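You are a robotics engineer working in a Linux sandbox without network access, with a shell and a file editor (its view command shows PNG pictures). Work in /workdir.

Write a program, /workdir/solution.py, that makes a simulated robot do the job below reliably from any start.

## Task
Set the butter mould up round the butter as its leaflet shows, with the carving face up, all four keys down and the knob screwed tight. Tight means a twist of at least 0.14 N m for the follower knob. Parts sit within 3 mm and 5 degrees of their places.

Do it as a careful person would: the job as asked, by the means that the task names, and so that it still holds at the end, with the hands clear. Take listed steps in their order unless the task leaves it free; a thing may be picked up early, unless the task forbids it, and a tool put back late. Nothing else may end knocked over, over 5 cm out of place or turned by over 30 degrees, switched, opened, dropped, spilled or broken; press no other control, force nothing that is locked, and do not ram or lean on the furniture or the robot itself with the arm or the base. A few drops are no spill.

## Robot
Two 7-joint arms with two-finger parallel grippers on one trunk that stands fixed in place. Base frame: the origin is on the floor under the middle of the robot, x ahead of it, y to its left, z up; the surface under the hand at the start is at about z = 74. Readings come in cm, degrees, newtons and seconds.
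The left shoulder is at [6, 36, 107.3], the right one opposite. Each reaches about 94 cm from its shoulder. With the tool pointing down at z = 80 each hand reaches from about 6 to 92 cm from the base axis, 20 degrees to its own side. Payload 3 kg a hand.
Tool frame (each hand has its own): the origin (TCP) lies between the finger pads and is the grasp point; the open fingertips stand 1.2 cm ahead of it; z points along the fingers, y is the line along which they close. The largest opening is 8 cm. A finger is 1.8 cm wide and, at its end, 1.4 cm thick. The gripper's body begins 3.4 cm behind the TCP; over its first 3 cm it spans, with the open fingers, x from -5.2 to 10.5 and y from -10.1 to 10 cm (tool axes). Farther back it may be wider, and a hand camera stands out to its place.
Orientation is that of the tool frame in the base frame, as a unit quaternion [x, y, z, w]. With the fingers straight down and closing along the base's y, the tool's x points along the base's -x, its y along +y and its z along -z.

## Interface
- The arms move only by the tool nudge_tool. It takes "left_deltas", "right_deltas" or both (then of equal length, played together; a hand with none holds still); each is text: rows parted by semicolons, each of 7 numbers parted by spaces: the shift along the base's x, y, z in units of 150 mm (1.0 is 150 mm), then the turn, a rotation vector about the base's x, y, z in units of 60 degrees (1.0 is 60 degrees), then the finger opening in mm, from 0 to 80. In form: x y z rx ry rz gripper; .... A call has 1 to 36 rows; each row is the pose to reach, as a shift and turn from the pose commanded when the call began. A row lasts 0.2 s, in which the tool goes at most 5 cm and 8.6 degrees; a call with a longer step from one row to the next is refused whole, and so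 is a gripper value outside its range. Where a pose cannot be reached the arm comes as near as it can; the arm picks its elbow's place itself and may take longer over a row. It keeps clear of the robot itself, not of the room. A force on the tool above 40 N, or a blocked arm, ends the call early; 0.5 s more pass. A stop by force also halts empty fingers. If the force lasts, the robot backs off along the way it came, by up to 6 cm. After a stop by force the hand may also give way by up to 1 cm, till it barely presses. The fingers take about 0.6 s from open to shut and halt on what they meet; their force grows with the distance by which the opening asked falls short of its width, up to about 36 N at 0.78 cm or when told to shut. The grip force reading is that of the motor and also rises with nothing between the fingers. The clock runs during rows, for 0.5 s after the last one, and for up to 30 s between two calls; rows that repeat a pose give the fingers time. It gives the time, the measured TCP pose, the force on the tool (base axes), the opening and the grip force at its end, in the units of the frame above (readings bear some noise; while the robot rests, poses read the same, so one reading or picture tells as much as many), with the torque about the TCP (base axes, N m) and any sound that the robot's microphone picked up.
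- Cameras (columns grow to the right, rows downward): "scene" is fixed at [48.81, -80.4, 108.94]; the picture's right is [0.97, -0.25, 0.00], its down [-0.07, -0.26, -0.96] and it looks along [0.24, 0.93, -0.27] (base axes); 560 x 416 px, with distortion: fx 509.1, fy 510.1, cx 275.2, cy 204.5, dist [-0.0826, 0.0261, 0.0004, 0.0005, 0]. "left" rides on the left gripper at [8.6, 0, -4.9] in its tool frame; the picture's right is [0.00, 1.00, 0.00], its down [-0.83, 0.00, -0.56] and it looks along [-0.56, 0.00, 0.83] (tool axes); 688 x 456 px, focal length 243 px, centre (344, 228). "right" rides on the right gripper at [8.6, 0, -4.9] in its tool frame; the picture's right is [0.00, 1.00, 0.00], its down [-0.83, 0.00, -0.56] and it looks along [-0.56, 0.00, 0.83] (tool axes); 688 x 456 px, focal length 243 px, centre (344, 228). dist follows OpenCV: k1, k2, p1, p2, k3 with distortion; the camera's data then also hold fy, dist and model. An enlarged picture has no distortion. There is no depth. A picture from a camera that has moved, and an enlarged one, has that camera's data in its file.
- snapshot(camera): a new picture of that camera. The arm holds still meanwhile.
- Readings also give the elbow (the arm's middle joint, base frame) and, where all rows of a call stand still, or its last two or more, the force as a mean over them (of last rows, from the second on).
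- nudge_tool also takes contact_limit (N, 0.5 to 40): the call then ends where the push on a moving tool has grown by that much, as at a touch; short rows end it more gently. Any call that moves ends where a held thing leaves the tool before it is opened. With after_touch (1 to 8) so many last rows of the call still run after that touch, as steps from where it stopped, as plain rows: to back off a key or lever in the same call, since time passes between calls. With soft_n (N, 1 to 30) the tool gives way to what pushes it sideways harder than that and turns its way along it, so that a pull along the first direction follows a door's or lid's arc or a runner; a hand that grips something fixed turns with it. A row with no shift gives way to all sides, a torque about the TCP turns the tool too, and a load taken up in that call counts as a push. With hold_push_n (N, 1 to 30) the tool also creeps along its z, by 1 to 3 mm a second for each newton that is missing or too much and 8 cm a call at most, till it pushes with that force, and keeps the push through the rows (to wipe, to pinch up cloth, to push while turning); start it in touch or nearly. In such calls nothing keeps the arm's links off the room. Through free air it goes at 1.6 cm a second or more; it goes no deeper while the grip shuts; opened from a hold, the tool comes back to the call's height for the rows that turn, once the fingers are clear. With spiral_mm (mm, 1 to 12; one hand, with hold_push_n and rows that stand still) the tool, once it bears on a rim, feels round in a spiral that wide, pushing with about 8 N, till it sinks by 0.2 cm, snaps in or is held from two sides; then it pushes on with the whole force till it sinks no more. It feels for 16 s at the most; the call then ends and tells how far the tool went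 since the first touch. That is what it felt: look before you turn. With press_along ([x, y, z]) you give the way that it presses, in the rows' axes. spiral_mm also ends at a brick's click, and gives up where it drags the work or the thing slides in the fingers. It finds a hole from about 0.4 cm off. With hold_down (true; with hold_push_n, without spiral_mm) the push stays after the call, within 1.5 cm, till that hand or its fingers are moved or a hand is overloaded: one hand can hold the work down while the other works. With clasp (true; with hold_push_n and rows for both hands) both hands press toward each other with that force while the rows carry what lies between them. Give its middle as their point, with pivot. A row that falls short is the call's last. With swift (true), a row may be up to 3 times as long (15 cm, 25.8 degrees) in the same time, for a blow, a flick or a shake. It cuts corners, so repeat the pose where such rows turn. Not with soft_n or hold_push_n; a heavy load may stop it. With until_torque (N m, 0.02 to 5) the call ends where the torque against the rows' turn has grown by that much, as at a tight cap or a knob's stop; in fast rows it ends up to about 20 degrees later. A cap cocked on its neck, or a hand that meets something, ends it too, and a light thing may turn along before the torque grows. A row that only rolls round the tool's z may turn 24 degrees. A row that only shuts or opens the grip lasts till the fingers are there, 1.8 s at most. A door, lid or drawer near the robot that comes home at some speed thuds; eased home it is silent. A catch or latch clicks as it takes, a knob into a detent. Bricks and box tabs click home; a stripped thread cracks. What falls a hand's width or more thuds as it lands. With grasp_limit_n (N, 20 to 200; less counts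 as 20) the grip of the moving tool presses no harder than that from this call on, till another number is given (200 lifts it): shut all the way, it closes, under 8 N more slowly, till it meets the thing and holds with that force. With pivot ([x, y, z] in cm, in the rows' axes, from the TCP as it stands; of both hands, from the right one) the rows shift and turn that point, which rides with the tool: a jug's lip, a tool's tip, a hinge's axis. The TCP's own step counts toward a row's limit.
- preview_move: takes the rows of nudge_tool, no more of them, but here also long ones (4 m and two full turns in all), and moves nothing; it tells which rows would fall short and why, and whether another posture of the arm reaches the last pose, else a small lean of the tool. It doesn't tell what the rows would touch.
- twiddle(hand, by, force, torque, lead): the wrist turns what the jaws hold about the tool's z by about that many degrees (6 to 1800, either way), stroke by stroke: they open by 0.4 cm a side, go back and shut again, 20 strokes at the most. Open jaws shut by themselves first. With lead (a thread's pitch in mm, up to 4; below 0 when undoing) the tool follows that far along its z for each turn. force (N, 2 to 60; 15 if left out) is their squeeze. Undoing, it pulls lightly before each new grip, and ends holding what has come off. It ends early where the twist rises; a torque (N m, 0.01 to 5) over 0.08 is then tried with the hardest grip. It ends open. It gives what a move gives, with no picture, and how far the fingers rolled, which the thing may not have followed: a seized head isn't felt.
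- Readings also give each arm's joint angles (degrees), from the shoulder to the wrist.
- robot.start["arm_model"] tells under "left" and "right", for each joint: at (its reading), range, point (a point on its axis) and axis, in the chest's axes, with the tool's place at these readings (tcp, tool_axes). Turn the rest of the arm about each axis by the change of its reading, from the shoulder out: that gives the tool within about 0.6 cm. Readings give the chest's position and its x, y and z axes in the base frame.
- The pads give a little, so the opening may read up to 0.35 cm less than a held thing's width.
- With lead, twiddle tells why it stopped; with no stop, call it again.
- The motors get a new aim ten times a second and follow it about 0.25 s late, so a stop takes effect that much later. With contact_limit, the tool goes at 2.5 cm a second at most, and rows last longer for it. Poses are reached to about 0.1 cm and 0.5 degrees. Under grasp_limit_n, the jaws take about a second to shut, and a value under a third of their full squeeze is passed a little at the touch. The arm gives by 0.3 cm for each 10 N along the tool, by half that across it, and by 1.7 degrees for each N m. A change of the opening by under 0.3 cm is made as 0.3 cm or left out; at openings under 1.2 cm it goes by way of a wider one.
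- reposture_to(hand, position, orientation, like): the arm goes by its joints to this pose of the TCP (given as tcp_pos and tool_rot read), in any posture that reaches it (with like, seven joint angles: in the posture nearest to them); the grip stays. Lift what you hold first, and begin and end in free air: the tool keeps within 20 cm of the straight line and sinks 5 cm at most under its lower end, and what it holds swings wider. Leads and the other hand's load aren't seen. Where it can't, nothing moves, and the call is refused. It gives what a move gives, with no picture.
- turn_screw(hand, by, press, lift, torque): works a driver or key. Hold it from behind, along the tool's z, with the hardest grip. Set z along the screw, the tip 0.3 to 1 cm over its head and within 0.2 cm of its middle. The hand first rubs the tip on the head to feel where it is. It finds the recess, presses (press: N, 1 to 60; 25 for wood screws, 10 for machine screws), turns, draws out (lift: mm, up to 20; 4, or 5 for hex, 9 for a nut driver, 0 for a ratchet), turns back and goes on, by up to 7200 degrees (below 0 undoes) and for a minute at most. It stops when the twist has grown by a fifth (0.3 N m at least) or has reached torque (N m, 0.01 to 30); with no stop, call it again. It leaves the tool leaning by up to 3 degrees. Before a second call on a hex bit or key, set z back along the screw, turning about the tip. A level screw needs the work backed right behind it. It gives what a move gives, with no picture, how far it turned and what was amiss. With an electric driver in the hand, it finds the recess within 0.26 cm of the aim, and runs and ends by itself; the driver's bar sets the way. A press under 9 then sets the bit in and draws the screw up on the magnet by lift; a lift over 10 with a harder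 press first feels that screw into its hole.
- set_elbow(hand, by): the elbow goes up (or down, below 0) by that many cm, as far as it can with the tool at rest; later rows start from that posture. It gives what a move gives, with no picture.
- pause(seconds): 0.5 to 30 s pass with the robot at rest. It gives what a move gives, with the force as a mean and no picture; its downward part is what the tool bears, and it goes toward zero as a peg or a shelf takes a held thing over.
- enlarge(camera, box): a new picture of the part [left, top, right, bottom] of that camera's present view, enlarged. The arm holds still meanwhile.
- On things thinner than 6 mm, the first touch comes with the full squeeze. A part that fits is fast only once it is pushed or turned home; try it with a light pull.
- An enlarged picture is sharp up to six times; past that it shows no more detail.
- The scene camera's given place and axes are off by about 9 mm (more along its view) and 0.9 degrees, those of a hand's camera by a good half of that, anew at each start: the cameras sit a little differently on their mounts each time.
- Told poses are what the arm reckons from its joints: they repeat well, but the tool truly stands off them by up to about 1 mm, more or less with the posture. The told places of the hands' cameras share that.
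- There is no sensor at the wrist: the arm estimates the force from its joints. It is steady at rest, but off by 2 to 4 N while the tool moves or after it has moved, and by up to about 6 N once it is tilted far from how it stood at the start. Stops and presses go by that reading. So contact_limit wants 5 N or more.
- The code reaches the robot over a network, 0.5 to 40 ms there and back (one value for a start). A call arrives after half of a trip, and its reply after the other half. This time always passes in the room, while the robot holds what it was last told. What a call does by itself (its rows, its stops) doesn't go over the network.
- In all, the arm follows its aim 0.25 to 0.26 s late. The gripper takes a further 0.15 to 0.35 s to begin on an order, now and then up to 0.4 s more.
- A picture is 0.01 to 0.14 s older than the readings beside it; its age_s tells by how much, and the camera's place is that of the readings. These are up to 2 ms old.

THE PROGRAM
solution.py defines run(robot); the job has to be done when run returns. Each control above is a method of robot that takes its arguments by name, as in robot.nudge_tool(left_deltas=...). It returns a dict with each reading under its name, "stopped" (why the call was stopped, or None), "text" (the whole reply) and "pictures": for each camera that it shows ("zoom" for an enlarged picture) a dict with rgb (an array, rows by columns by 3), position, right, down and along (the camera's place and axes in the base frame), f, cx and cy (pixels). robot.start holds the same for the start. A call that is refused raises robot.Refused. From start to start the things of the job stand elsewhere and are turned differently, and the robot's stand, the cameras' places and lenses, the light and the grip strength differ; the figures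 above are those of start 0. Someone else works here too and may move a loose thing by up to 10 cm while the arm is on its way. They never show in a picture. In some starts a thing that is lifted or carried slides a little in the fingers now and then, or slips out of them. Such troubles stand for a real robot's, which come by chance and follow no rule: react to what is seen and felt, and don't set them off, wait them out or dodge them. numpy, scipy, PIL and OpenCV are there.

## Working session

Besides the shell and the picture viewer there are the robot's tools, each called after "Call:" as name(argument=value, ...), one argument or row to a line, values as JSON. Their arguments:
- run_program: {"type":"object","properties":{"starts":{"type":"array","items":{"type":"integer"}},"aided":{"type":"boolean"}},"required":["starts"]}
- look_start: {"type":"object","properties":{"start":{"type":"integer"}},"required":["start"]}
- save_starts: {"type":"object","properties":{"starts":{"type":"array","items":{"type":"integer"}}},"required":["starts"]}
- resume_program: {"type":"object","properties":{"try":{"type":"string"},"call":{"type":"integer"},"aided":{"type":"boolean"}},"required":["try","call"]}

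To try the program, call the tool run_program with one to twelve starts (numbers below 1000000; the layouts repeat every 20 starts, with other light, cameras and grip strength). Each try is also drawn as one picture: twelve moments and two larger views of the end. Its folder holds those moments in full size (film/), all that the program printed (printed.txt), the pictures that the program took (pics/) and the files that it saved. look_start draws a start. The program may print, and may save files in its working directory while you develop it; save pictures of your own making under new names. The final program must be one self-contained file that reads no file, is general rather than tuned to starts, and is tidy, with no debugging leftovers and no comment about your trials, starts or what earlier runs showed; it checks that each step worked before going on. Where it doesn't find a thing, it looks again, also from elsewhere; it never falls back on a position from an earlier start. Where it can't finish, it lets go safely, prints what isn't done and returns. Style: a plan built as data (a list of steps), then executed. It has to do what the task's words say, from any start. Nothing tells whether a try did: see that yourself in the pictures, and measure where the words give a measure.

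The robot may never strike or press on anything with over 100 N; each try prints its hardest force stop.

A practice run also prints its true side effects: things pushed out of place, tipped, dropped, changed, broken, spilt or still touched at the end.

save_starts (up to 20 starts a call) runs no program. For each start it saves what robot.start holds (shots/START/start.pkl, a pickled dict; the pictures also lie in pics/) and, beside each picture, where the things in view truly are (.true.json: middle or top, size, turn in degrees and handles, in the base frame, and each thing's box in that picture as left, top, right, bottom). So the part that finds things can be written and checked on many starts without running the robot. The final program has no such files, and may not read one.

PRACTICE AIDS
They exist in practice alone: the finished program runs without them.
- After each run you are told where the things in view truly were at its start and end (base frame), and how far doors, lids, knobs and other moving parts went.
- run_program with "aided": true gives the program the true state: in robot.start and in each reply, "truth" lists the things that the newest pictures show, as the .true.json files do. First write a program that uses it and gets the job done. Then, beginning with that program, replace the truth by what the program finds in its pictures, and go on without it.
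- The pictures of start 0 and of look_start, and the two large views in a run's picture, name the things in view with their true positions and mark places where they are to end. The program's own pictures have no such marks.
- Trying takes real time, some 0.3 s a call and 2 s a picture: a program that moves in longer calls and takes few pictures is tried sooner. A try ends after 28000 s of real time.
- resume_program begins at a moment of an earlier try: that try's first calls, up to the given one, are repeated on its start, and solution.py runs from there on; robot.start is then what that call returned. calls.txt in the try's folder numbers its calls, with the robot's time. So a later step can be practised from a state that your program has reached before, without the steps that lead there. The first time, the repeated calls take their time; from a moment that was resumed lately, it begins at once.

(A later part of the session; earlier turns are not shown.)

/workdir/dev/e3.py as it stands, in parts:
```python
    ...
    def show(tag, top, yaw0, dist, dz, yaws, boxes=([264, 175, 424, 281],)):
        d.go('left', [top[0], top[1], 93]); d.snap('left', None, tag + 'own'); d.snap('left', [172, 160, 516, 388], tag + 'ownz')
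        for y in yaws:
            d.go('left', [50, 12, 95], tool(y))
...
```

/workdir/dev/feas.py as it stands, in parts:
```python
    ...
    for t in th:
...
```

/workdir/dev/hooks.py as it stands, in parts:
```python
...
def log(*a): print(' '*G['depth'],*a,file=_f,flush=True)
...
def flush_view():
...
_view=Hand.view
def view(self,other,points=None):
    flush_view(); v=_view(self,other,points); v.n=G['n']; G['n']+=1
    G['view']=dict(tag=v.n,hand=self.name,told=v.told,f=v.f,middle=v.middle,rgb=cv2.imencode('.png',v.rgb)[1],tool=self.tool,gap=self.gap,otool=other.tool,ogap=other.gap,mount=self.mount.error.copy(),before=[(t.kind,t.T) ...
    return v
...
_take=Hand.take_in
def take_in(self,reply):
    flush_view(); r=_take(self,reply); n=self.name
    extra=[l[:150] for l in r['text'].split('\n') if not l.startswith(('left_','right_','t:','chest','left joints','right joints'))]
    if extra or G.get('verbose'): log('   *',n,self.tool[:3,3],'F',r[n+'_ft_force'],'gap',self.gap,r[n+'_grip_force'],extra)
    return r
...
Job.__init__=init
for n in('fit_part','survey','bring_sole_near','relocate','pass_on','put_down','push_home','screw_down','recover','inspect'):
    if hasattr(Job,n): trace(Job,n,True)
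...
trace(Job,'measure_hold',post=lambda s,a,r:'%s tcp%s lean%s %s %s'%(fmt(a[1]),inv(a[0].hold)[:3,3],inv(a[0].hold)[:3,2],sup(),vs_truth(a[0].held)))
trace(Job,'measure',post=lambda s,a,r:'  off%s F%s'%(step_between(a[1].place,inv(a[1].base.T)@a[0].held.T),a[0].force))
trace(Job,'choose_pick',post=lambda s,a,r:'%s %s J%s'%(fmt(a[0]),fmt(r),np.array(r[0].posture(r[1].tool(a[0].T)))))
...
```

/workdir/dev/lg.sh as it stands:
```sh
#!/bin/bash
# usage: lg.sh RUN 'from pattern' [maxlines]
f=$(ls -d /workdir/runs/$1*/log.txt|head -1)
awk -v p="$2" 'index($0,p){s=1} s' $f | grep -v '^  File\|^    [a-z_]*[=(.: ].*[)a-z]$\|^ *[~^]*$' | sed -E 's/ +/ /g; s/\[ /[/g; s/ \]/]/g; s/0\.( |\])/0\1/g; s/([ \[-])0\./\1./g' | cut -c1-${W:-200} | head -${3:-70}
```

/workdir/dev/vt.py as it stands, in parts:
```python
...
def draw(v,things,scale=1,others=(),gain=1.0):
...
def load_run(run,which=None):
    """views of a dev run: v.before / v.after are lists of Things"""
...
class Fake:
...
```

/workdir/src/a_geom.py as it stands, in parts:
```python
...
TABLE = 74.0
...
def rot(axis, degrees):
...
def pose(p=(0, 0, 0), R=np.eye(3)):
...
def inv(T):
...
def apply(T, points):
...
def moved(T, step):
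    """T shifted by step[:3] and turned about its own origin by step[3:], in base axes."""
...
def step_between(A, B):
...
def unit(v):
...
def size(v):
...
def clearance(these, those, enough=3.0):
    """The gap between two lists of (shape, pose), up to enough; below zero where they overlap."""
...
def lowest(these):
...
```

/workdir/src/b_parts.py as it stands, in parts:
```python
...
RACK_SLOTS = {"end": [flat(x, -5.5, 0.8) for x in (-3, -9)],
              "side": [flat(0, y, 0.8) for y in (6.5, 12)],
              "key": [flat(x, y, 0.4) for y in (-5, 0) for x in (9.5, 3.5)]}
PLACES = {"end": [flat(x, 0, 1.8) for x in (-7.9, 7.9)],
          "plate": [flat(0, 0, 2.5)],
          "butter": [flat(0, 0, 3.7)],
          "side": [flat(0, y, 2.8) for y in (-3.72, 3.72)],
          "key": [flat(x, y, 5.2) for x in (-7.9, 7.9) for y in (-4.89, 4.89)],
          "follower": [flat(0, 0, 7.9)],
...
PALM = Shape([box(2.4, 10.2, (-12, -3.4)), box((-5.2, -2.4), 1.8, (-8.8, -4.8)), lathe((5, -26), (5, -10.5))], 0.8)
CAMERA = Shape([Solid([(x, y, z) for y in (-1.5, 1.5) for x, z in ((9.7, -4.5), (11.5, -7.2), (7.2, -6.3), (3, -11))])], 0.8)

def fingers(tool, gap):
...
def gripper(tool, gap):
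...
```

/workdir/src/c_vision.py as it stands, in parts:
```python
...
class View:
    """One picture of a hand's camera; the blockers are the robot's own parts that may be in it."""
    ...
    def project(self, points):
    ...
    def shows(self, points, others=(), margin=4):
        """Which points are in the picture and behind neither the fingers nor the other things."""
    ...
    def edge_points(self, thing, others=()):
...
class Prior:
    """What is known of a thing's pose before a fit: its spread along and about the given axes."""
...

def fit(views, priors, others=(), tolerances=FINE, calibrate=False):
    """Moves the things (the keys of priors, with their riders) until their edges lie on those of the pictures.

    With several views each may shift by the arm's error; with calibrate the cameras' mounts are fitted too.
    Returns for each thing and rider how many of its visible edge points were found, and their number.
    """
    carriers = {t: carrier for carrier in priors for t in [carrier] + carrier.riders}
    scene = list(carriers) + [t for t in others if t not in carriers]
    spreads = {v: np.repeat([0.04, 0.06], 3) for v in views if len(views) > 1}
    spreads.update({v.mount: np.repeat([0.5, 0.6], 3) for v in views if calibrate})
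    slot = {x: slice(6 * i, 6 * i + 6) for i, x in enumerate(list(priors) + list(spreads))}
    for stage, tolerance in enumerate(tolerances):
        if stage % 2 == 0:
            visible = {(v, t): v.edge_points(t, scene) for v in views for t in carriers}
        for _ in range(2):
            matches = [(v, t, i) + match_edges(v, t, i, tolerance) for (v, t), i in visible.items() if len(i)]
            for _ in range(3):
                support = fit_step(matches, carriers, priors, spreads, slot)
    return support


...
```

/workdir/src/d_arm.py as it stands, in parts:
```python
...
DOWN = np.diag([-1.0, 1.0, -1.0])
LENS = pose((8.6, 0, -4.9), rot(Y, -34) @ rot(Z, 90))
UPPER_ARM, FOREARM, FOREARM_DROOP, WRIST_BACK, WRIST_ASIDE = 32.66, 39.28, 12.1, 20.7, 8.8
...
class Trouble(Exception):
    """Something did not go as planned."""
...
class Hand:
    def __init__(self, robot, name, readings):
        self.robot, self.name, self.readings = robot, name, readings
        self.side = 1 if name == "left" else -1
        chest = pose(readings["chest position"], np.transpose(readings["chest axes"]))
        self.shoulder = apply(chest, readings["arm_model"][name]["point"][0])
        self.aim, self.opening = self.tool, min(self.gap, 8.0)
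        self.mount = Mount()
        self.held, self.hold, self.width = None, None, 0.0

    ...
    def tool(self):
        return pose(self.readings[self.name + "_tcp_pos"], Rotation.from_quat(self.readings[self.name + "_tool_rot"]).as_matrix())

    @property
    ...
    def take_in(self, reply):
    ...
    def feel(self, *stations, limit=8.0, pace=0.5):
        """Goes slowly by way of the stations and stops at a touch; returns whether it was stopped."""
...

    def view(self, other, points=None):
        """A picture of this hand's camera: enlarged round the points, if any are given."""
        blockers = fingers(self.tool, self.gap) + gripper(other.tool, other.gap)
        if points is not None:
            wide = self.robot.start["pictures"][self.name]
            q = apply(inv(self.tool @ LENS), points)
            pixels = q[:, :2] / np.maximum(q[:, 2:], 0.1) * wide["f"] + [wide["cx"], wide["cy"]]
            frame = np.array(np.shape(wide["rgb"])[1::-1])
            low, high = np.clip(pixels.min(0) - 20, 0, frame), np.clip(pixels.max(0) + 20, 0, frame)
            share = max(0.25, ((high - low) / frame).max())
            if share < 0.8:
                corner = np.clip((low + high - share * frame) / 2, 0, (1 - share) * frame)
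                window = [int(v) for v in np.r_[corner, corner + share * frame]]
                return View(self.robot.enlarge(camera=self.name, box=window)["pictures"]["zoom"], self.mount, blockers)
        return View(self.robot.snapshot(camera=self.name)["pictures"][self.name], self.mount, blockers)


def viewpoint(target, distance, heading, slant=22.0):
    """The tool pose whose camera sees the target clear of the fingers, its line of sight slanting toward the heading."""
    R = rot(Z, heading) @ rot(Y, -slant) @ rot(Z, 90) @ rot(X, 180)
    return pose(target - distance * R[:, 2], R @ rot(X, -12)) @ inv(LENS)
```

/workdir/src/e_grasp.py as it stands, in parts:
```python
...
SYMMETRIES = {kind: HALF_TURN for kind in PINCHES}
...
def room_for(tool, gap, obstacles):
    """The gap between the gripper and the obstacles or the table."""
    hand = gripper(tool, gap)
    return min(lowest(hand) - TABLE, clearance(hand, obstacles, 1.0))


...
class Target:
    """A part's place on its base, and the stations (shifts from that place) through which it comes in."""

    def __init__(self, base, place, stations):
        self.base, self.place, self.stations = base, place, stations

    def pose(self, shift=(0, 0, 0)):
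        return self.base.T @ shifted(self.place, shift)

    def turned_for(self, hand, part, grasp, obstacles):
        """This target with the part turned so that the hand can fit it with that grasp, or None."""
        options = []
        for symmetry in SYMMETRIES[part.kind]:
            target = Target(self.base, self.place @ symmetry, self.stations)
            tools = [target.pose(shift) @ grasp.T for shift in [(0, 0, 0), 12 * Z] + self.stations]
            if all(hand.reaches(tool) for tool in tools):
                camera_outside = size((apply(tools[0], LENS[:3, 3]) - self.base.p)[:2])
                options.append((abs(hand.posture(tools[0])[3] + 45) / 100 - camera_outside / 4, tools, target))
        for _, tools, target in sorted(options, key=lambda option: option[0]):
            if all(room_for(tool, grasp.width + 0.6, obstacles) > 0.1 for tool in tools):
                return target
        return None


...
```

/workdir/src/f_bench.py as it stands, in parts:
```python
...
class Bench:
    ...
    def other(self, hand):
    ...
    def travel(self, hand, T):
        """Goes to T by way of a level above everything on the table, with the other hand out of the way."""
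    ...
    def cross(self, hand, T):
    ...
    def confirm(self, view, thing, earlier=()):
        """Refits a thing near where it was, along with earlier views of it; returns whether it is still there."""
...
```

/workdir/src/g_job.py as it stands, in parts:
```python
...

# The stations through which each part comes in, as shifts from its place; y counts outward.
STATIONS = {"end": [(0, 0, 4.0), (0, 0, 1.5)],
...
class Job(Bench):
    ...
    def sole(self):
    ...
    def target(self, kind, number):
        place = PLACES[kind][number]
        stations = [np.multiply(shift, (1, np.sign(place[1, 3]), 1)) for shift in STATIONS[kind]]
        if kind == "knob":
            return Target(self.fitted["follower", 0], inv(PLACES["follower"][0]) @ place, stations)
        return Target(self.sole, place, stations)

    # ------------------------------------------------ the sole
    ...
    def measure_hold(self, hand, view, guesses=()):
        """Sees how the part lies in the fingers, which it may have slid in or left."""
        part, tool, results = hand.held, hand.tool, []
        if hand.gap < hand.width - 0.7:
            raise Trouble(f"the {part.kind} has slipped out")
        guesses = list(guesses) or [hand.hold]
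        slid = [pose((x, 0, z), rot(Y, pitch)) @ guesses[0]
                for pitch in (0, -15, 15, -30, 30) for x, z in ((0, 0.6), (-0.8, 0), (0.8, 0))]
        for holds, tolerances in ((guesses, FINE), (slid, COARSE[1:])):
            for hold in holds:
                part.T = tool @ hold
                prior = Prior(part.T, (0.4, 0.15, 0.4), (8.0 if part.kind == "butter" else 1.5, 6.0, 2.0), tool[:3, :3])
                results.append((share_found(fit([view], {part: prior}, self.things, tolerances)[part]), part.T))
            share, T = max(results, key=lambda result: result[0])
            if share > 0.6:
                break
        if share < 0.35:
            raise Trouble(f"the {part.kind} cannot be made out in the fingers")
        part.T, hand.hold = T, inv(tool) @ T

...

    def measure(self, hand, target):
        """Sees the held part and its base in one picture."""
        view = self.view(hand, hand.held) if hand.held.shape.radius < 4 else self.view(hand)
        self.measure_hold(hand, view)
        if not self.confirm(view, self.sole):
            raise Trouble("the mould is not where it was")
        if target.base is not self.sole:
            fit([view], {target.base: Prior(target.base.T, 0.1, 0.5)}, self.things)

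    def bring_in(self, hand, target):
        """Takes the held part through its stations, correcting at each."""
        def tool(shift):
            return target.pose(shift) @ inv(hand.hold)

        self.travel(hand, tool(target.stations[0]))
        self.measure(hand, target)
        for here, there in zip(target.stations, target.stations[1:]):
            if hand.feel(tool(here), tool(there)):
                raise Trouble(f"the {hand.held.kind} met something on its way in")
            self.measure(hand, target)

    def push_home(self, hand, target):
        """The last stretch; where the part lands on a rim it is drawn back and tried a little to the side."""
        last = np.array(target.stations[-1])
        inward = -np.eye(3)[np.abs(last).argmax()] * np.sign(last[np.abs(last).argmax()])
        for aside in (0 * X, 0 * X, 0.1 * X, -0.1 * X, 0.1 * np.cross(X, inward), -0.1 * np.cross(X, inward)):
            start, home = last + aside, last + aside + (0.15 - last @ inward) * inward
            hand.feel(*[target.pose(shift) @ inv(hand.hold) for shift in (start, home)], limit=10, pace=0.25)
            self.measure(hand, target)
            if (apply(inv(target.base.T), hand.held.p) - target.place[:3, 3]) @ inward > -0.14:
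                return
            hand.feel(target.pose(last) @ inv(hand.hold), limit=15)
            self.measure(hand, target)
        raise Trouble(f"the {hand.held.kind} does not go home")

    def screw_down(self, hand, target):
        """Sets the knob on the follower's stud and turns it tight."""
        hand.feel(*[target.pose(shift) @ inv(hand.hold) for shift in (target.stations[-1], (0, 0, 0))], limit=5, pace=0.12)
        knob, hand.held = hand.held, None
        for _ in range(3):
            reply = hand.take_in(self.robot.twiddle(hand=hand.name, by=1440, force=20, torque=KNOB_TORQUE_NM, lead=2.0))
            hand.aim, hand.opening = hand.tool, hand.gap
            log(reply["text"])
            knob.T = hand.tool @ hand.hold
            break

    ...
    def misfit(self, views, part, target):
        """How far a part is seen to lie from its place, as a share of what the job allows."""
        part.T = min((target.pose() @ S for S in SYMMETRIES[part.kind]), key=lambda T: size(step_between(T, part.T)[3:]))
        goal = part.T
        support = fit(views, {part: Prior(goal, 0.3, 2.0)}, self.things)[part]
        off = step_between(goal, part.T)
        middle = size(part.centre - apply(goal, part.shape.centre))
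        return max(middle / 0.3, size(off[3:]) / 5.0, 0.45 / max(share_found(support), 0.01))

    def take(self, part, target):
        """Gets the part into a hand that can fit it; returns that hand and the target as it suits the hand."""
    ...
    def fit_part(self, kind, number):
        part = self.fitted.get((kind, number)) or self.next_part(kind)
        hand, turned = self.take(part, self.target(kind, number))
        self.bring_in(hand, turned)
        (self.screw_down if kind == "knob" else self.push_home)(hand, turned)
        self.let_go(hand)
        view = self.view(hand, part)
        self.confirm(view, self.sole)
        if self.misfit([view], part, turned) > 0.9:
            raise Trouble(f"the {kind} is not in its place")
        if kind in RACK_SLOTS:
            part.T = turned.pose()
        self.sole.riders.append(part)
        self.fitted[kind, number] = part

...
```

View /workdir/v/show.png

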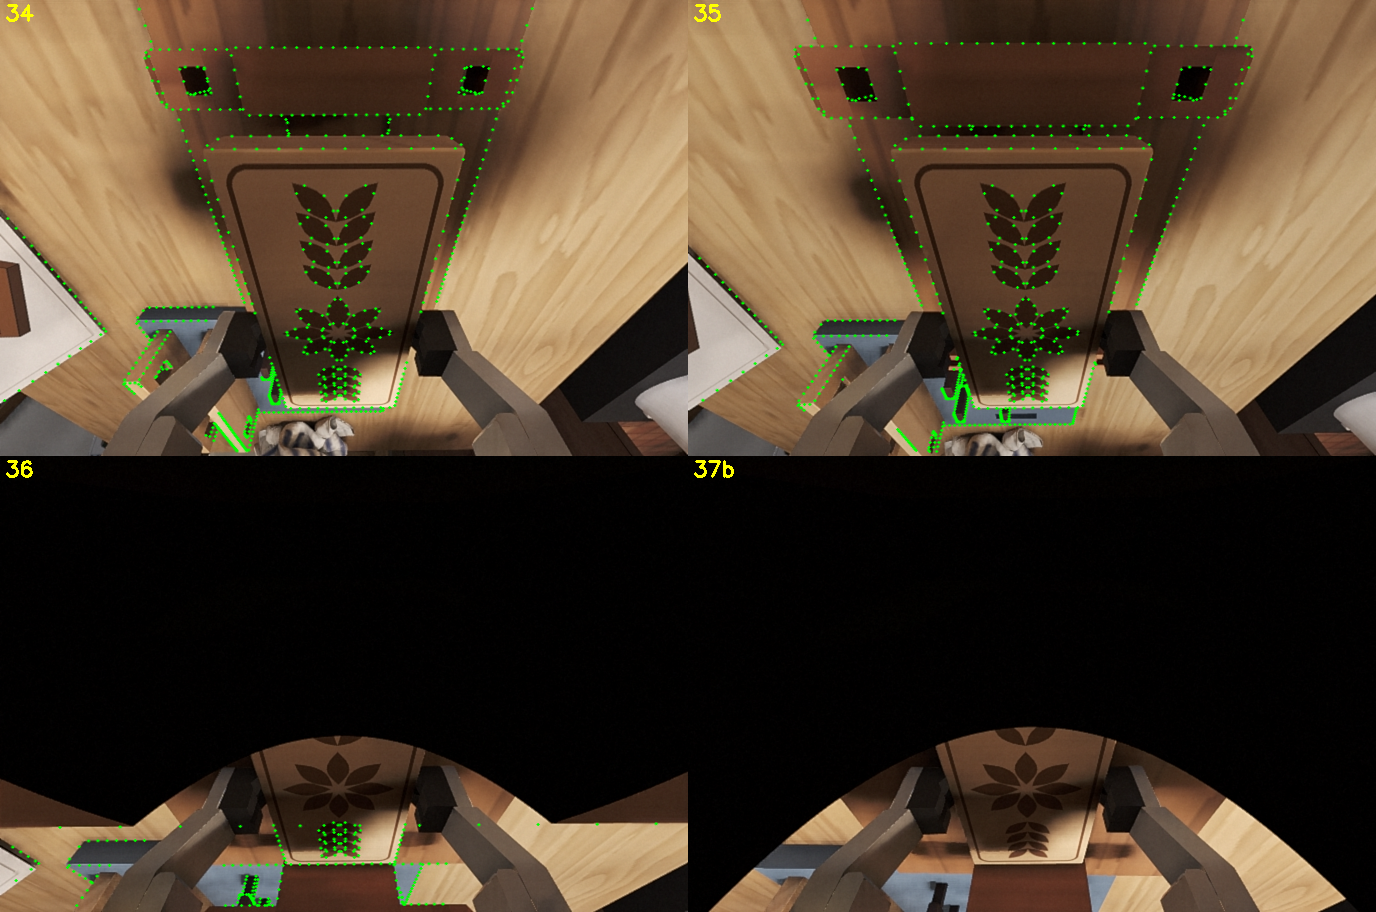

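```bash
cd /workdir && cat > dev/q.py <<'E'
exec(open('/workdir/dev/vt.py').read())
vs=load_run('012')
for n in list(range(10,16))+list(range(26,38)):
    v=vs[n]; print(n,v.log['hand'],round(v.f),step_between(LENS,inv(v.log['tool'])@v.told))
d=Fake(0).start
for h in('left','right'):
    p=d['pictures'][h]; T=pose(p['position'],np.array([p[k] for k in("right","down","along")]).T); print(step_between(LENS,inv(pose(d[h+'_tcp_pos'],Rotation.from_quat(d[h+'_tool_rot']).as_matrix()))@T), {k:v for k,v in p.items() if k!='rgb'})
E
export OMP_NUM_THREADS=1 OPENBLAS_NUM_THREADS=1; python3 dev/q.py; tail -12 runs/012_start0/calls.txt | cut -c1-200
```

```text
10 left 456 [-0.03  -0.052  0.037 -0.001 -0.232 -0.048]
11 left 243 [-0.03  -0.049  0.04   0.109 -0.215 -0.012]
12 left 243 [-0.06  -0.039  0.033  0.115 -0.177 -0.022]
13 left 243 [ 0.033  0.083  0.041 -0.054 -0.276 -0.074]
14 left 243 [ 0.031  0.068  0.008 -0.074 -0.167  0.01 ]
15 left 243 [ 0.041  0.051  0.023 -0.08  -0.215 -0.094]
26 right 439 [ 0.007  0.07  -0.028 -0.079 -0.23  -0.085]
27 right 335 [ 0.051  0.109 -0.023  0.052 -0.343 -0.001]
28 right 243 [ 0.044  0.097 -0.046  0.084 -0.238 -0.049]
29 left 386 [ 0.025  0.055  0.019 -0.065 -0.203  0.009]
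30 left 386 [ 0.045 -0.081  0.01  -0.045 -0.21  -0.131]
31 right 313 [-0.097 -0.044 -0.049  0.105 -0.07  -0.005]
32 right 243 [-0.087 -0.067 -0.029  0.013 -0.13  -0.02 ]
33 right 243 [-0.101 -0.041 -0.023  0.047 -0.12  -0.052]
34 right 243 [ 0.025  0.119 -0.016  0.058 -0.245 -0.011]
35 right 243 [ 0.045  0.109 -0.016  0.07  -0.245 -0.051]
36 right 243 [ 0.032  0.112 -0.024 -0.012 -0.344 -0.041]
37 right 243 [ 0.04   0.109  0.005  0.064 -0.328 -0.127]
[ 0.02   0.05   0.01  -0.082 -0.208 -0.088] {'position': array([ 44.09,  21.88, 108.12]), 'right': array([-0.002,  1.   ,  0.001]), 'down': array([0.827, 0.001, 0.562]), 'along': array([ 0.562,  0.002, -0.827]), 'f': 243.1, 'cx': 344.0, 'cy': 228.0, 'age_s': 0.038}
[ 0.07  -0.04  -0.02  -0.093 -0.254 -0.023] {'position': array([ 41.99, -17.55, 113.46]), 'right': array([-0.   ,  1.   ,  0.002]), 'down': array([ 0.827, -0.001,  0.563]), 'along': array([ 0.563,  0.002, -0.827]), 'f': 243.1, 'cx': 344.0, 'cy': 228.0, 'age_s': 0.027}
107 269.0 s nudge_tool
108 270.3 s nudge_tool
109 270.4 s snapshot
110 275.3 s nudge_tool
111 276.0 s nudge_tool
112 276.0 s snapshot
113 278.0 s nudge_tool
114 278.1 s snapshot
115 281.8 s nudge_tool
116 281.9 s snapshot
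117 284.2 s nudge_tool
118 284.2 s snapshot
```

```bash
cd /workdir && cat > dev/q.py <<'E'
exec(open('/workdir/dev/vt.py').read())
r=[]
for s in range(20):
  d=Fake(s).start
  for h in('left','right'):
    p=d['pictures'][h]; T=pose(p['position'],np.array([p[k] for k in("right","down","along")]).T); r.append(np.r_[step_between(LENS,inv(pose(d[h+'_tcp_pos'],Rotation.from_quat(d[h+'_tool_rot']).as_matrix()))@T),p['f']])
r=np.array(r); print(r.mean(0),r.std(0),r.min(0),r.max(0),sep='\n'); print(r[:8])
E
export OMP_NUM_THREADS=1 OPENBLAS_NUM_THREADS=1; python3 dev/q.py
```

```text
[  0.002  -0.01    0.001   0.015  -0.224  -0.003 243.1  ]
[0.059 0.053 0.022 0.07  0.055 0.062 0.   ]
[ -0.1    -0.1    -0.057  -0.168  -0.356  -0.148 243.1  ]
[  0.11    0.09    0.037   0.147  -0.122   0.149 243.1  ]
[[  0.02    0.05    0.01   -0.082  -0.208  -0.088 243.1  ]
 [  0.07   -0.04   -0.02   -0.093  -0.254  -0.023 243.1  ]
 [  0.03   -0.06   -0.     -0.168  -0.324   0.014 243.1  ]
 [ -0.07   -0.06   -0.01   -0.101  -0.291   0.023 243.1  ]
 [ -0.03   -0.04    0.01    0.058  -0.192  -0.038 243.1  ]
 [ -0.1     0.04   -0.02    0.057  -0.176  -0.045 243.1  ]
 [ -0.05    0.02    0.      0.035  -0.208   0.011 243.1  ]
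 [  0.04    0.07    0.003  -0.013  -0.246  -0.029 243.1  ]]
```

```bash
cd /workdir && python3 - <<'E'
s=open('src/d_arm.py').read()
s=s.replace("rot(Y, -34) @","rot(Y, -34.22) @")
s=s.replace('''        self.aim, self.opening = self.tool, min(self.gap, 8.0)
''','''        self.reading_error = np.zeros(6)
        self.aim, self.opening = self.tool, min(self.gap, 8.0)
''')
s=s.replace('''        return pose(self.readings[self.name + "_tcp_pos"], Rotation.from_quat(self.readings[self.name + "_tool_rot"]).as_matrix())
''','''        R = Rotation.from_quat(self.readings[self.name + "_tool_rot"]).as_matrix()
        return moved(pose(self.readings[self.name + "_tcp_pos"], R), self.reading_error)
''')
a=s.index('    def view(self'); b=s.index('def viewpoint')
s=s[:a]+'''    def window(self, points):
        """The part of the camera's picture that holds the points; None where that is nearly all of it."""
        wide = self.robot.start["pictures"][self.name]
        q = apply(inv(self.tool @ LENS), points)
        pixels = q[:, :2] / np.maximum(q[:, 2:], 0.1) * wide["f"] + [wide["cx"], wide["cy"]]
        frame = np.array(np.shape(wide["rgb"])[1::-1])
        low, high = np.clip(pixels.min(0) - 20, 0, frame), np.clip(pixels.max(0) + 20, 0, frame)
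        share = max(0.25, ((high - low) / frame).max())
        corner = np.clip((low + high - share * frame) / 2, 0, (1 - share) * frame)
        return [int(v) for v in np.r_[corner, corner + share * frame]] if share < 0.8 else None

    def view(self, other, points=None):
        """A picture of this hand's camera, enlarged round the points if any are given.

        From then on the tool's pose is reckoned as the camera's is, so that it agrees with what is seen.
        """
        window = points is not None and self.window(points)
        if window:
            picture = self.robot.enlarge(camera=self.name, box=window)["pictures"]["zoom"]
        else:
            picture = self.robot.snapshot(camera=self.name)["pictures"][self.name]
        view = View(picture, self.mount, fingers(self.tool, self.gap) + gripper(other.tool, other.gap))
        self.aim = view.told @ inv(LENS)
        self.reading_error += step_between(self.tool, self.aim)
        self.take_in({})
        return view


'''+s[b:]
open('src/d_arm.py','w').write(s)

s=open('src/b_parts.py').read()
s=s.replace("for x, z in ((9.7, -4.5), (11.5, -7.2), (7.2, -6.3), (3, -11))])], 0.8)","for x, z in ((9.6, -4.2), (11.5, -7.2), (7.2, -5.8), (3, -11))])], 0.8)")
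open('src/b_parts.py','w').write(s)

s=open('src/e_grasp.py').read()
s=s.replace('''    """The gap between the gripper and the obstacles or the table."""
    hand = gripper(tool, gap)
    return min(lowest(hand) - TABLE, clearance(hand, obstacles, 1.0))
''','''    """The gap between the gripper and the obstacles or the table; its body needs more than its fingers."""
    hand = gripper(tool, gap)
    return min(min(lowest(some) - TABLE, clearance(some, obstacles, 1.0)) - more for some, more in ((hand[:2], 0), (hand[2:], 0.3)))
''')
s=s.replace('''    """A part's place on its base, and the stations (shifts from that place) through which it comes in."""''','''    """A part's place on its base, and the stations (shifts from that place) through which it goes home."""''')
s=s.replace("for shift in [(0, 0, 0), 12 * Z] + self.stations]","for shift in [(0, 0, 0), 12 * Z] + self.stations[:-1]]")
open('src/e_grasp.py','w').write(s)

s=open('src/g_job.py').read()
a=s.index('# The stations through'); b=s.index('REACH =')
s=s[:a]+'''# The stations through which each part goes home, as shifts from its place; y counts outward.
STATIONS = {"end": [(0, 0, 4.0), (0, 0, 1.5), (0, 0, -0.12)],
            "plate": [(0, 0, 9.0), (0, 0, 7.2), (0, 0, 0.8), (0, 0, -0.08)],
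            "butter": [(0, 0, 7.5), (0, 0, 1.0), (0, 0, 0)],
            "side": [(0, 4.8, 8.0), (0, 4.8, 1.0), (0, 4.2, 0.08), (0, -0.1, 0.08)],
            "key": [(0, 0, 6.0), (0, 0, 3.3), (0, 0, -0.15)],
            "follower": [(0, 0, 4.0), (0, 0, 1.8), (0, 0, -0.05)],
            "knob": [(0, 0, 3.5), (0, 0, 1.3), (0, 0, 0)]}
'''+s[b:]
s=s.replace('''        if kind == "knob":
            return Target(self.fitted["follower", 0], inv(PLACES["follower"][0]) @ place, stations)
        return Target(self.sole, place, stations)
''','''        base = {"knob": ("follower", 0), "key": ("end", number // 2)}.get(kind)
        if base:
            return Target(self.fitted[base], inv(PLACES[base[0]][base[1]]) @ place, stations)
        return Target(self.sole, place, stations)
''')
s=s.replace('''        guesses = list(guesses) or [hand.hold]
''','''        if part.shape.weights[view.edge_points(part, self.things)].sum() < 25:
            return
        guesses = list(guesses) or [hand.hold]
''')
a=s.index('    def measure(self'); b=s.index('    def screw_down')
s=s[:a]+'''    def measure(self, hand, target):
        """Sees the held part and its base in one picture, where enough of them shows."""
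        view = self.view(hand, hand.held) if hand.held.shape.radius < 4 else self.view(hand)
        self.measure_hold(hand, view)
        if sum(t.shape.weights[view.edge_points(t, self.things)].sum() for t in [self.sole] + self.sole.riders) > 100:
            if not self.confirm(view, self.sole):
                raise Trouble("the mould is not where it was")
            if target.base is not self.sole:
                fit([view], {target.base: seated(target.base)}, self.things)

    def advance(self, hand, target, here, there):
        """Takes the held part to the next station; where it lands on a rim it is drawn back and tried a little aside."""
        inward = unit(there - here)
        across = np.cross(X, inward)
        gently = dict(limit=6 if hand.held.kind in ("butter", "knob") else 9, pace=0.25 if there is target.stations[-1] else 0.5)
        for aside in (0 * X, 0 * X, 0.12 * across, -0.12 * across, 0.12 * X, -0.12 * X):
            hand.feel(*[target.pose(shift + aside) @ inv(hand.hold) for shift in (here, there)], **gently)
            self.measure(hand, target)
            reached = apply(inv(target.base.T), hand.held.p) - target.place[:3, 3]
            if min(there @ inward, 0) - reached @ inward < (0.16 if there is target.stations[-1] else 0.4):
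                return
            hand.feel(target.pose(here) @ inv(hand.hold), limit=15)
            self.measure(hand, target)
        raise Trouble(f"the {hand.held.kind} does not go home")

    def bring_in(self, hand, target):
        """Takes the held part through its stations, correcting at each."""
        self.travel(hand, target.pose(target.stations[0]) @ inv(hand.hold))
        self.measure(hand, target)
        stations = target.stations[:-1] if hand.held.kind == "knob" else target.stations
        for here, there in zip(stations, stations[1:]):
            self.advance(hand, target, here, there)

'''+s[b:]
s=s.replace("for shift in (target.stations[-1], (0, 0, 0))], limit=5, pace=0.12)","for shift in target.stations[-2:]], limit=5, pace=0.12)")
s=s.replace('''        (self.screw_down if kind == "knob" else self.push_home)(hand, turned)
''','''        if kind == "knob":
            self.screw_down(hand, turned)
''')
s=s.replace('''        part.T = min((target.pose() @ S for S in SYMMETRIES[part.kind]), key=lambda T: size(step_between(T, part.T)[3:]))
        goal = part.T
''','''        goal = part.T = target.pose()
''')
s=s.replace('''        hand, turned = self.take(part, self.target(kind, number))''','''        target = self.target(kind, number)
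        hand, turned = self.take(part, target)''')
s=s.replace('''        if self.misfit([view], part, turned) > 0.9:
            raise Trouble(f"the {kind} is not in its place")
        if kind in RACK_SLOTS:
            part.T = turned.pose()
''','''        if self.misfit([view], part, target) > 0.9:
            raise Trouble(f"the {kind} is not in its place")
        if kind in RACK_SLOTS:
            part.T = target.pose()
            fit([view], {part: seated(part)}, self.things)
''')
open('src/g_job.py','w').write(s)
s=open('src/c_vision.py').read()
s=s.replace('''def fit(views,''','''def seated(thing):
    """The prior of a part that stands in its seat, with a little play."""
    return Prior(thing.T, (0.1, 0.1, 0.003), (0.03, 0.03, 0.5))


def fit(views,''')
open('src/c_vision.py','w').write(s)
s=open('dev/hooks.py').read()
s=s.replace("'push_home',","")
s=s.replace("flush_view(); v=_view(self,other,points);","flush_view(); aim=self.aim; v=_view(self,other,points); G['aimerr']=step_between(aim,self.aim);")
s=s.replace("'  off%s F%s'%(step_between(a[1].place,inv(a[1].base.T)@a[0].held.T),a[0].force)","'off%s F%s ae%s'%(step_between(a[1].place,inv(a[1].base.T)@a[0].held.T),a[0].force,G['aimerr'][:3])")
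s=s.replace("    flush_view(); r=_take(self,reply); n=self.name","    if not reply: return _take(self,reply)\n    flush_view(); r=_take(self,reply); n=self.name")
s=s.replace("extra=[l[:150] for l","extra=[l.replace('the force on the tool changed by as much as was asked','touch').split('; the commanded')[0][:200] for l")
open('dev/hooks.py','w').write(s)
E
export OMP_NUM_THREADS=1 OPENBLAS_NUM_THREADS=1; python3 dev/feas.py plate,butter,follower 1,14,18,19; dev/mk.sh a-h dev/hooks.py
```

```text
 1 slide [-5.  0.] | plate r [-2.   0.   1.7] pitch 0 roll 0 o8.0 1s | butter r [0.  0.  2.6] pitch 0 roll -12 o8.0 0s | follower r [-0.2  0.   2.7] pitch 10 roll 0 o4.4 0s
14 slide [-12.   5.] | plate r [-2.   0.   1.7] pitch 0 roll 0 o7.3 1s | butter r [-1.2  0.   3.1] pitch 20 roll 0 o7.8 0s | follower r [0.  0.  2.7] pitch 0 roll 0 o4.4 0s
18 slide [-4. -1.] | plate r [-0.   0.   1.8] pitch 10 roll 0 o8.0 1s | butter r [0.  0.  2.6] pitch 0 roll 0 o7.8 0s | follower r [-0.2  0.   2.7] pitch 10 roll 0 o4.4 0s
19 slide [0. 0.] | plate r [-2.   0.   1.7] pitch 0 roll 0 o8.0 1s | butter r [0.  0.  2.6] pitch 0 roll 0 o7.8 0s | follower r [-0.2  0.   2.7] pitch 10 roll 0 o4.4 0s
1595 solution.py
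```

Call:
run_program(
  starts=[3],
  aided=true,
)

```text
start 3: the program ran to its end; ended at 360 s after 181 calls; force stops 0; side effects: bm key3 is still touched; picture: runs/013_start3/film.png
truly, at the start (base frame, cm): mould sole middle [64.2, -6.3, 75.4], turned 147.0 degrees; mould end middle [62.4, 33.7, 78.5], turned -93.0 degrees; mould side middle [73.9, 24.1, 78.0], turned -93.0 degrees; mould end middle [62.1, 27.7, 78.5], turned -93.0 degrees; mould side middle [79.4, 23.8, 78.0], turned -93.0 degrees; mould key middle [67.3, 20.9, 77.2], turned -93.0 degrees; mould key middle [66.9, 15.0, 77.2], turned -93.0 degrees; mould key middle [62.3, 21.2, 77.2], turned -93.0 degrees; mould key middle [62.0, 15.2, 77.2], turned -93.0 degrees; carved print plate middle [66.0, -32.1, 75.8], turned -91.0 degrees; butter block middle [78.3, -40.2, 77.4], turned -90.0 degrees; mould follower middle [47.5, -34.8, 76.4], turned 168.0 degrees; follower knob middle [44.9, 16.3, 75.7], turned 127.0 degrees; mould rack middle [67.5, 24.4, 74.9], turned -93.0 degrees; mould parts board middle [66.0, -32.1, 74.6], turned -91.0 degrees; striped shirt middle [67.1, 49.6, 77.0], its own corners (two of the hem, then the upper outer ends) [[68.3, 46.4, 74.9], [69.0, 49.0, 74.1], [75.8, 55.4, 74.1], [57.2, 46.9, 74.2]], the middle of its top edge [65.5, 54.0, 74.2], 21% lying open
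truly, at the end (base frame, cm): mould sole middle [61.6, -5.4, 75.4], turned 147.0 degrees; mould end middle [54.9, -1.1, 79.5], turned -33.0 degrees; mould side middle [63.5, -2.2, 80.0], turned -33.0 degrees; mould end middle [68.2, -9.7, 79.5], turned -33.0 degrees; mould side middle [59.5, -8.4, 80.0], turned -33.0 degrees; mould key middle [67.3, 20.9, 77.2], turned -93.0 degrees; mould key middle [66.9, 15.0, 77.2], turned -93.0 degrees; mould key middle [62.3, 21.2, 77.2], turned -93.0 degrees; mould key middle [70.9, -5.4, 88.2], turned -33.0 degrees; carved print plate middle [61.6, -5.5, 77.1], turned -33.0 degrees; butter block middle [61.8, -5.5, 79.8], turned -32.0 degrees; mould follower middle [47.5, -34.8, 76.4], turned 168.0 degrees; follower knob middle [44.9, 16.3, 75.7], turned 127.0 degrees; mould leaflet middle [94.5, -6.2, 87.3], turned -91.0 degrees; mould parts board middle [66.0, -32.1, 74.6], turned -91.0 degrees; mould rack middle [67.5, 24.4, 74.9], turned -93.0 degrees
EXC Trouble('the mould is not where it was')
```

```bash
cd /workdir; dev/lg.sh 013 'survey' 400 | grep -v 'measure_hold\|confirm\|best_in' | head -90
```

```text
 > survey call 0 t .0
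 calibrate left [-.25 .17 -.36 .6 .3 .01] rac 94/98 end 172/206 end 148/177 sid 71/100 sid 56/65 key 46/62 key 48/63 key 56/62 key 59/63 sol 238/325 boa 38/67 (6s)
 calibrate right [-.18 -.09 .12 .27 .02 -.14] rac 75/76 sid 3/4 key 54/62 key 46/55 key 51/62 key 41/49 sol 249/289 boa 102/124 (6s)
 > bring_sole_near call 19 t 68.8
 free_slide [-2.9 .78 0] 
 > fit_part end 0 call 28 t 119.0
 choose_pick end@[62.16 27.84 78.49]/-93/t0 [left,G(p[0 0 6.5] z[0 0 -1.] y[1. 0 0] w1.8 r0 o4.2)] J[48.2 .22 29.15 -174.55] 
 grip left .00 gap 1.79 N 29.3 
 measure off[-.06 .1 4.01 -.25 -.05 -.36] F[-.4 .6 .5] ae[-.02 -.09 -.01] 
 measure off[-.06 0 1.54 .13 .22 .01] F[-1. .3 .1] ae[.04 -.01 .04] 
 measure off[.02 -.01 .03 -.15 -.46 -0] F[-.7 .6 4.] ae[.03 .01 .18] 
 grip left 2.70 gap 2.69 N .3 
 misfit [v16] .57 [.01 -.03 .11 -.32 -.09 .2] end 131/167 true[-.06 0 -.12] 
 > fit_part end 1 call 48 t 150.6
 choose_pick end@[62.49 33.77 78.52]/-93/t0 [left,G(p[0 0 6.5] z[0 0 -1.] y[1. 0 0] w1.8 r0 o4.2)] J[48. .01 29.01 -180.97] 
 grip left .00 gap 1.77 N 29.6 
 measure off[.02 -.09 4.01 -.46 -.16 -.12] F[-.6 .2 -.5] ae[.04 .02 .08] 
 measure off[.04 .01 1.49 .15 -.1 -.13] F[-.7 1.1 .5] ae[-.03 .01 -.02] 
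 * left [55.07 -1.16 83.05] F [-.6, .5, 1.0] gap 1.79 28.8 ['stopped in row 8 (left hand): touch']
 measure off[-.13 -.04 .77 -.28 .23 .5] F[-.6 .5 1.] ae[.02 -.01 -0] 
 measure off[.12 .05 1.42 .12 -.1 -.09] F[-.8 .3 -.2] ae[-.12 .04 -.07] 
 measure off[-.03 -.01 .03 -.01 -.11 -.02] F[-1.2 1. 2.5] ae[.07 -.01 .17] 
 grip left 2.70 gap 2.69 N .1 
 misfit [v25] .53 [.01 -.05 .01 .02 -.02 -.1] end 141/167 true[-.01 -.03 -.04] 
 > fit_part plate 0 call 72 t 185.5
 examine [v26,v27] plate@[66.02 -32.13 75.89]/90/t1 pla 491/505 true[-.02 .03 -.09] 
 choose_pick plate@[66.02 -32.13 75.89]/90/t1 [right,G(p[-2. 0 1.68] z[0 0 -1.] y[0 1. 0] w5.8 r0 o8.0)] J[51.93 .7 27.68 -87.08] 
 grip right .00 gap 5.80 N 28.7 
 measure off[-.09 -.03 9.03 -.13 .07 -.23] F[0 -.5 -.8] ae[.08 .03 .02] 
 measure off[-.01 0 7.21 -.07 .13 -.16] F[.3 -2.6 .4] ae[-.02 -.01 .02] 
 measure off[-.02 0 .81 .29 -.16 .33] F[.4 0 -.1] ae[.03 0 0] 
 measure off[-0 .02 .07 -.26 -.02 -.23] F[-.6 -.7 2.8] ae[-.02 -.03 .15] 
 grip right 6.70 gap 6.70 N .0 
 misfit [v35] .46 [.03 -.05 .07 -.2 -.23 -.13] pla 174/176 true[-.08 -.07 -.05] 
 > fit_part butter 0 call 99 t 225.0
 examine [v36,v37] butter@[78.37 -40.13 77.39]/90/t2 but 145/175 true[-.07 -.07 .01] 
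 choose_pick butter@[78.37 -40.13 77.39]/90/t2 [right,G(p[0 0 2.6] z[0 0 -1.] y[0 1. 0] w5.4 r0 o7.800000000000001)] J[63.76 .51 43.42 -92.43] 
 grip right 5.25 gap 5.22 N 4.4 
 grip right 4.95 gap 5.08 N 8.1 
 measure off[-0 -.01 7.51 -.27 .14 -.42] F[-1.1 -.7 -1.9] ae[.01 .03 .03] 
 measure off[.08 .12 .97 2.16 -.16 .11] F[-.3 -1. -1.5] ae[-.02 -.02 -.03] 
 measure off[0 -.03 0 -.09 -.17 .12] F[-1.6 -.4 -1.3] ae[.02 .02 -0] 
 grip right 6.30 gap 6.29 N .1 
 misfit [v44] .48 [.06 -.04 -.08 -.33 -.22 .52] but 63/66 true[.11 -.11 .01] 
 > fit_part side 0 call 124 t 262.6
 choose_pick side@[73.98 24.1 78.05]/-93/t0 [left,G(p[0 0 6.5] z[0 0 -1.] y[0 1. 0] w1.4 r0 o3.8)] J[60.4 .02 43.2 -83.17] 
 grip left .00 gap 1.36 N 29.0 
 measure off[-.2 -4.82 8.02 .07 .34 -.11] F[-.2 -.1 .1] ae[.04 0 .08] 
 measure off[.01 -4.76 1.06 .03 -.3 .33] F[-.1 .6 -.8] ae[-.04 -.03 -.02] 
 measure off[.04 -4.26 .06 -.42 -.04 -.19] F[-.6 0 -.4] ae[-.01 .04 .03] 
 measure off[-.01 .06 .08 .31 -.01 -.11] F[.3 1. .3] ae[.09 .02 -.08] 
 grip left 2.30 gap 2.36 N .0 
 misfit [v52] .47 [-.09 .03 .09 .53 .54 0] sid 84/89 true[-.07 -.05 -.12] 
 > fit_part side 1 call 147 t 302.1
 choose_pick side@[79.45 23.79 77.99]/-93/t0 [left,G(p[0 0 6.5] z[0 0 -1.] y[0 1. 0] w1.4 r0 o3.8)] J[65.86 .03 51.76 -83.91] 
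 grip left .00 gap 1.36 N 29.0 
 measure off[.06 4.87 8.06 -.08 -.2 -.12] F[-.2 -.5 -.7] ae[-.02 -.02 .01] 
 measure off[-.13 4.83 1.07 .2 -.04 -0] F[0 1.2 -.3] ae[.07 -.05 .03] 
 measure off[-.04 4.17 .12 -.23 .21 .07] F[.4 -.2 .8] ae[-.04 0 .08] 
 measure off[-.14 -.01 .06 .09 -.56 .16] F[-1.2 -.7 -1.1] ae[-.05 -.03 -.01] 
 grip left 2.30 gap 2.36 N .1 
 misfit [v60] .58 [.01 0 .17 -.22 -.35 .05] sid 76/89 true[-.01 -.01 -.2] 
 > fit_part key 0 call 169 t 338.6
 choose_pick key@[61.96 15.32 77.19]/-93/t0 [left,G(p[0 0 5.4] z[0 0 -1.] y[1. 0 0] w2.2 r0 o4.6)] J[51.29 .07 30.66 -162.91] 
 grip left .00 gap 2.14 N 29.5 
 !! measure the mould is not where it was
 Traceback (most recent call last):
<run_path>.Trouble: the mould is not where it was
 end, calls 181 cpu 106
```

```bash
cd /workdir && dev/lg.sh 013 'fit_part key' 12; dev/lg.sh 013 'bring_sole' 8; export OMP_NUM_THREADS=1 OPENBLAS_NUM_THREADS=1; python3 dev/show.py 013 64 64r 60 59
```

```text
 > fit_part key 0 call 169 t 338.6
 choose_pick key@[61.96 15.32 77.19]/-93/t0 [left,G(p[0 0 5.4] z[0 0 -1.] y[1. 0 0] w2.2 r0 o4.6)] J[51.29 .07 30.66 -162.91] 
 confirm v61 True key@[61.96 15.26 77.17]/-93/t0 step[-.02 -.05 -.03 -.05 .04 .17] rac 38/40 key 45/58 key 51/58 key 53/58 key 49/59 true[.04 -.06 .03] 
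 confirm v62 True key@[61.96 15.24 77.18]/-93/t0 step[.01 -.03 .02 0 -.03 -.08] rac 32/34 key 45/58 key 49/61 key 53/59 key 47/53 true[.04 -.04 .02] 
 grip left .00 gap 2.14 N 29.5 
 measure_hold v63 tcp[-.02 .26 5.57] lean[-.01 -.02 -1.] key 53/54 true[.18 -.07 .18] 
 measure_hold v64 tcp[-.01 .31 5.6] lean[-.02 -.02 -1.] key 53/54 true[.13 .21 .21] 
 confirm v64 False sole@[61.54 -5.29 75.42]/147/t0 step[.04 .04 .05 .14 -.03 -.06] sol 3/26 end 57/81 end 68/88 pla 0/1 but 13/43 sid 113/148 sid 40/73 true[.06 -.11 -.02] 
 !! measure the mould is not where it was
 Traceback (most recent call last):
<run_path>.Trouble: the mould is not where it was
 end, calls 181 cpu 106
 > bring_sole_near call 19 t 68.8
 free_slide [-2.9 .78 0] 
 confirm v8 True sole@[64.26 -6.32 75.41]/147/t0 step[-.01 -.05 -.03 .06 .05 -.09] sol 250/292 true[-.06 .02 -.01] 
 > fit_part end 0 call 28 t 119.0
 choose_pick end@[62.16 27.84 78.49]/-93/t0 [left,G(p[0 0 6.5] z[0 0 -1.] y[1. 0 0] w1.8 r0 o4.2)] J[48.2 .22 29.15 -174.55] 
 confirm v10 True end@[62.19 27.71 78.55]/-93/t0 step[.02 -.14 .06 -.07 .05 -.1] rac 49/51 end 142/171 end 151/200 key 34/60 key 34/58 key 22/43 key 38/58 true[-.09 -.01 -.05] 
 confirm v11 True end@[62.16 27.78 78.52]/-93/t0 step[-.04 .06 -.03 -.04 -.02 -.09] rac 48/50 end 129/156 end 114/153 key 32/61 key 34/60 key 40/62 key 35/58 true[-.06 -.08 -.02] 
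 grip left .00 gap 1.79 N 29.3 
```

View /workdir/v/show.png

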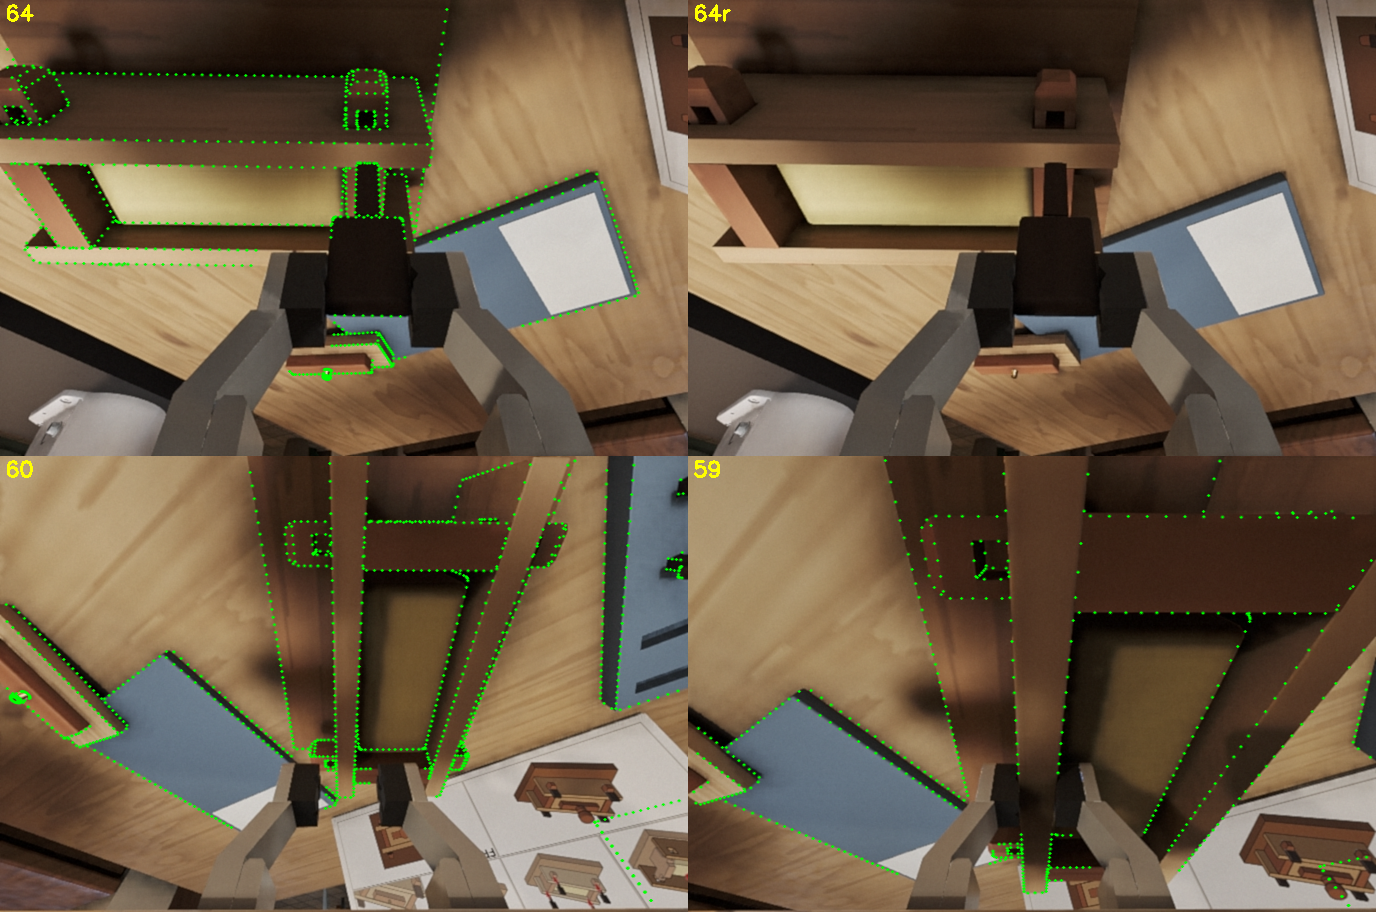

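```bash
cd /workdir && cat > dev/q.py <<'E'
exec(open('/workdir/dev/vt.py').read())
vs=load_run('013',[62,63,64]); ims=[]
for n in (63,64):
    v=vs[n]; k=v.before[v.log['held']]
    if n==63: hold=inv(v.log['tool'])@k.T; print(inv(hold), v.f, v.log['gap'])
    k.T=v.log['tool']@hold
    c=v.project(k.centre); im=draw(v,[k],4,gain=2.2); x,y=(c*4).astype(int); ims.append(im[y-400:y+400,x-340:x+340])
cv2.imwrite('v/show.png',np.hstack(ims))
E
export OMP_NUM_THREADS=1 OPENBLAS_NUM_THREADS=1; python3 dev/q.py
```

```text
[[-0.002  1.    -0.005  0.011]
 [ 1.     0.002 -0.003  0.027]
 [-0.003 -0.005 -1.     5.409]
 [ 0.     0.     0.     1.   ]] 400.1 2.14
```

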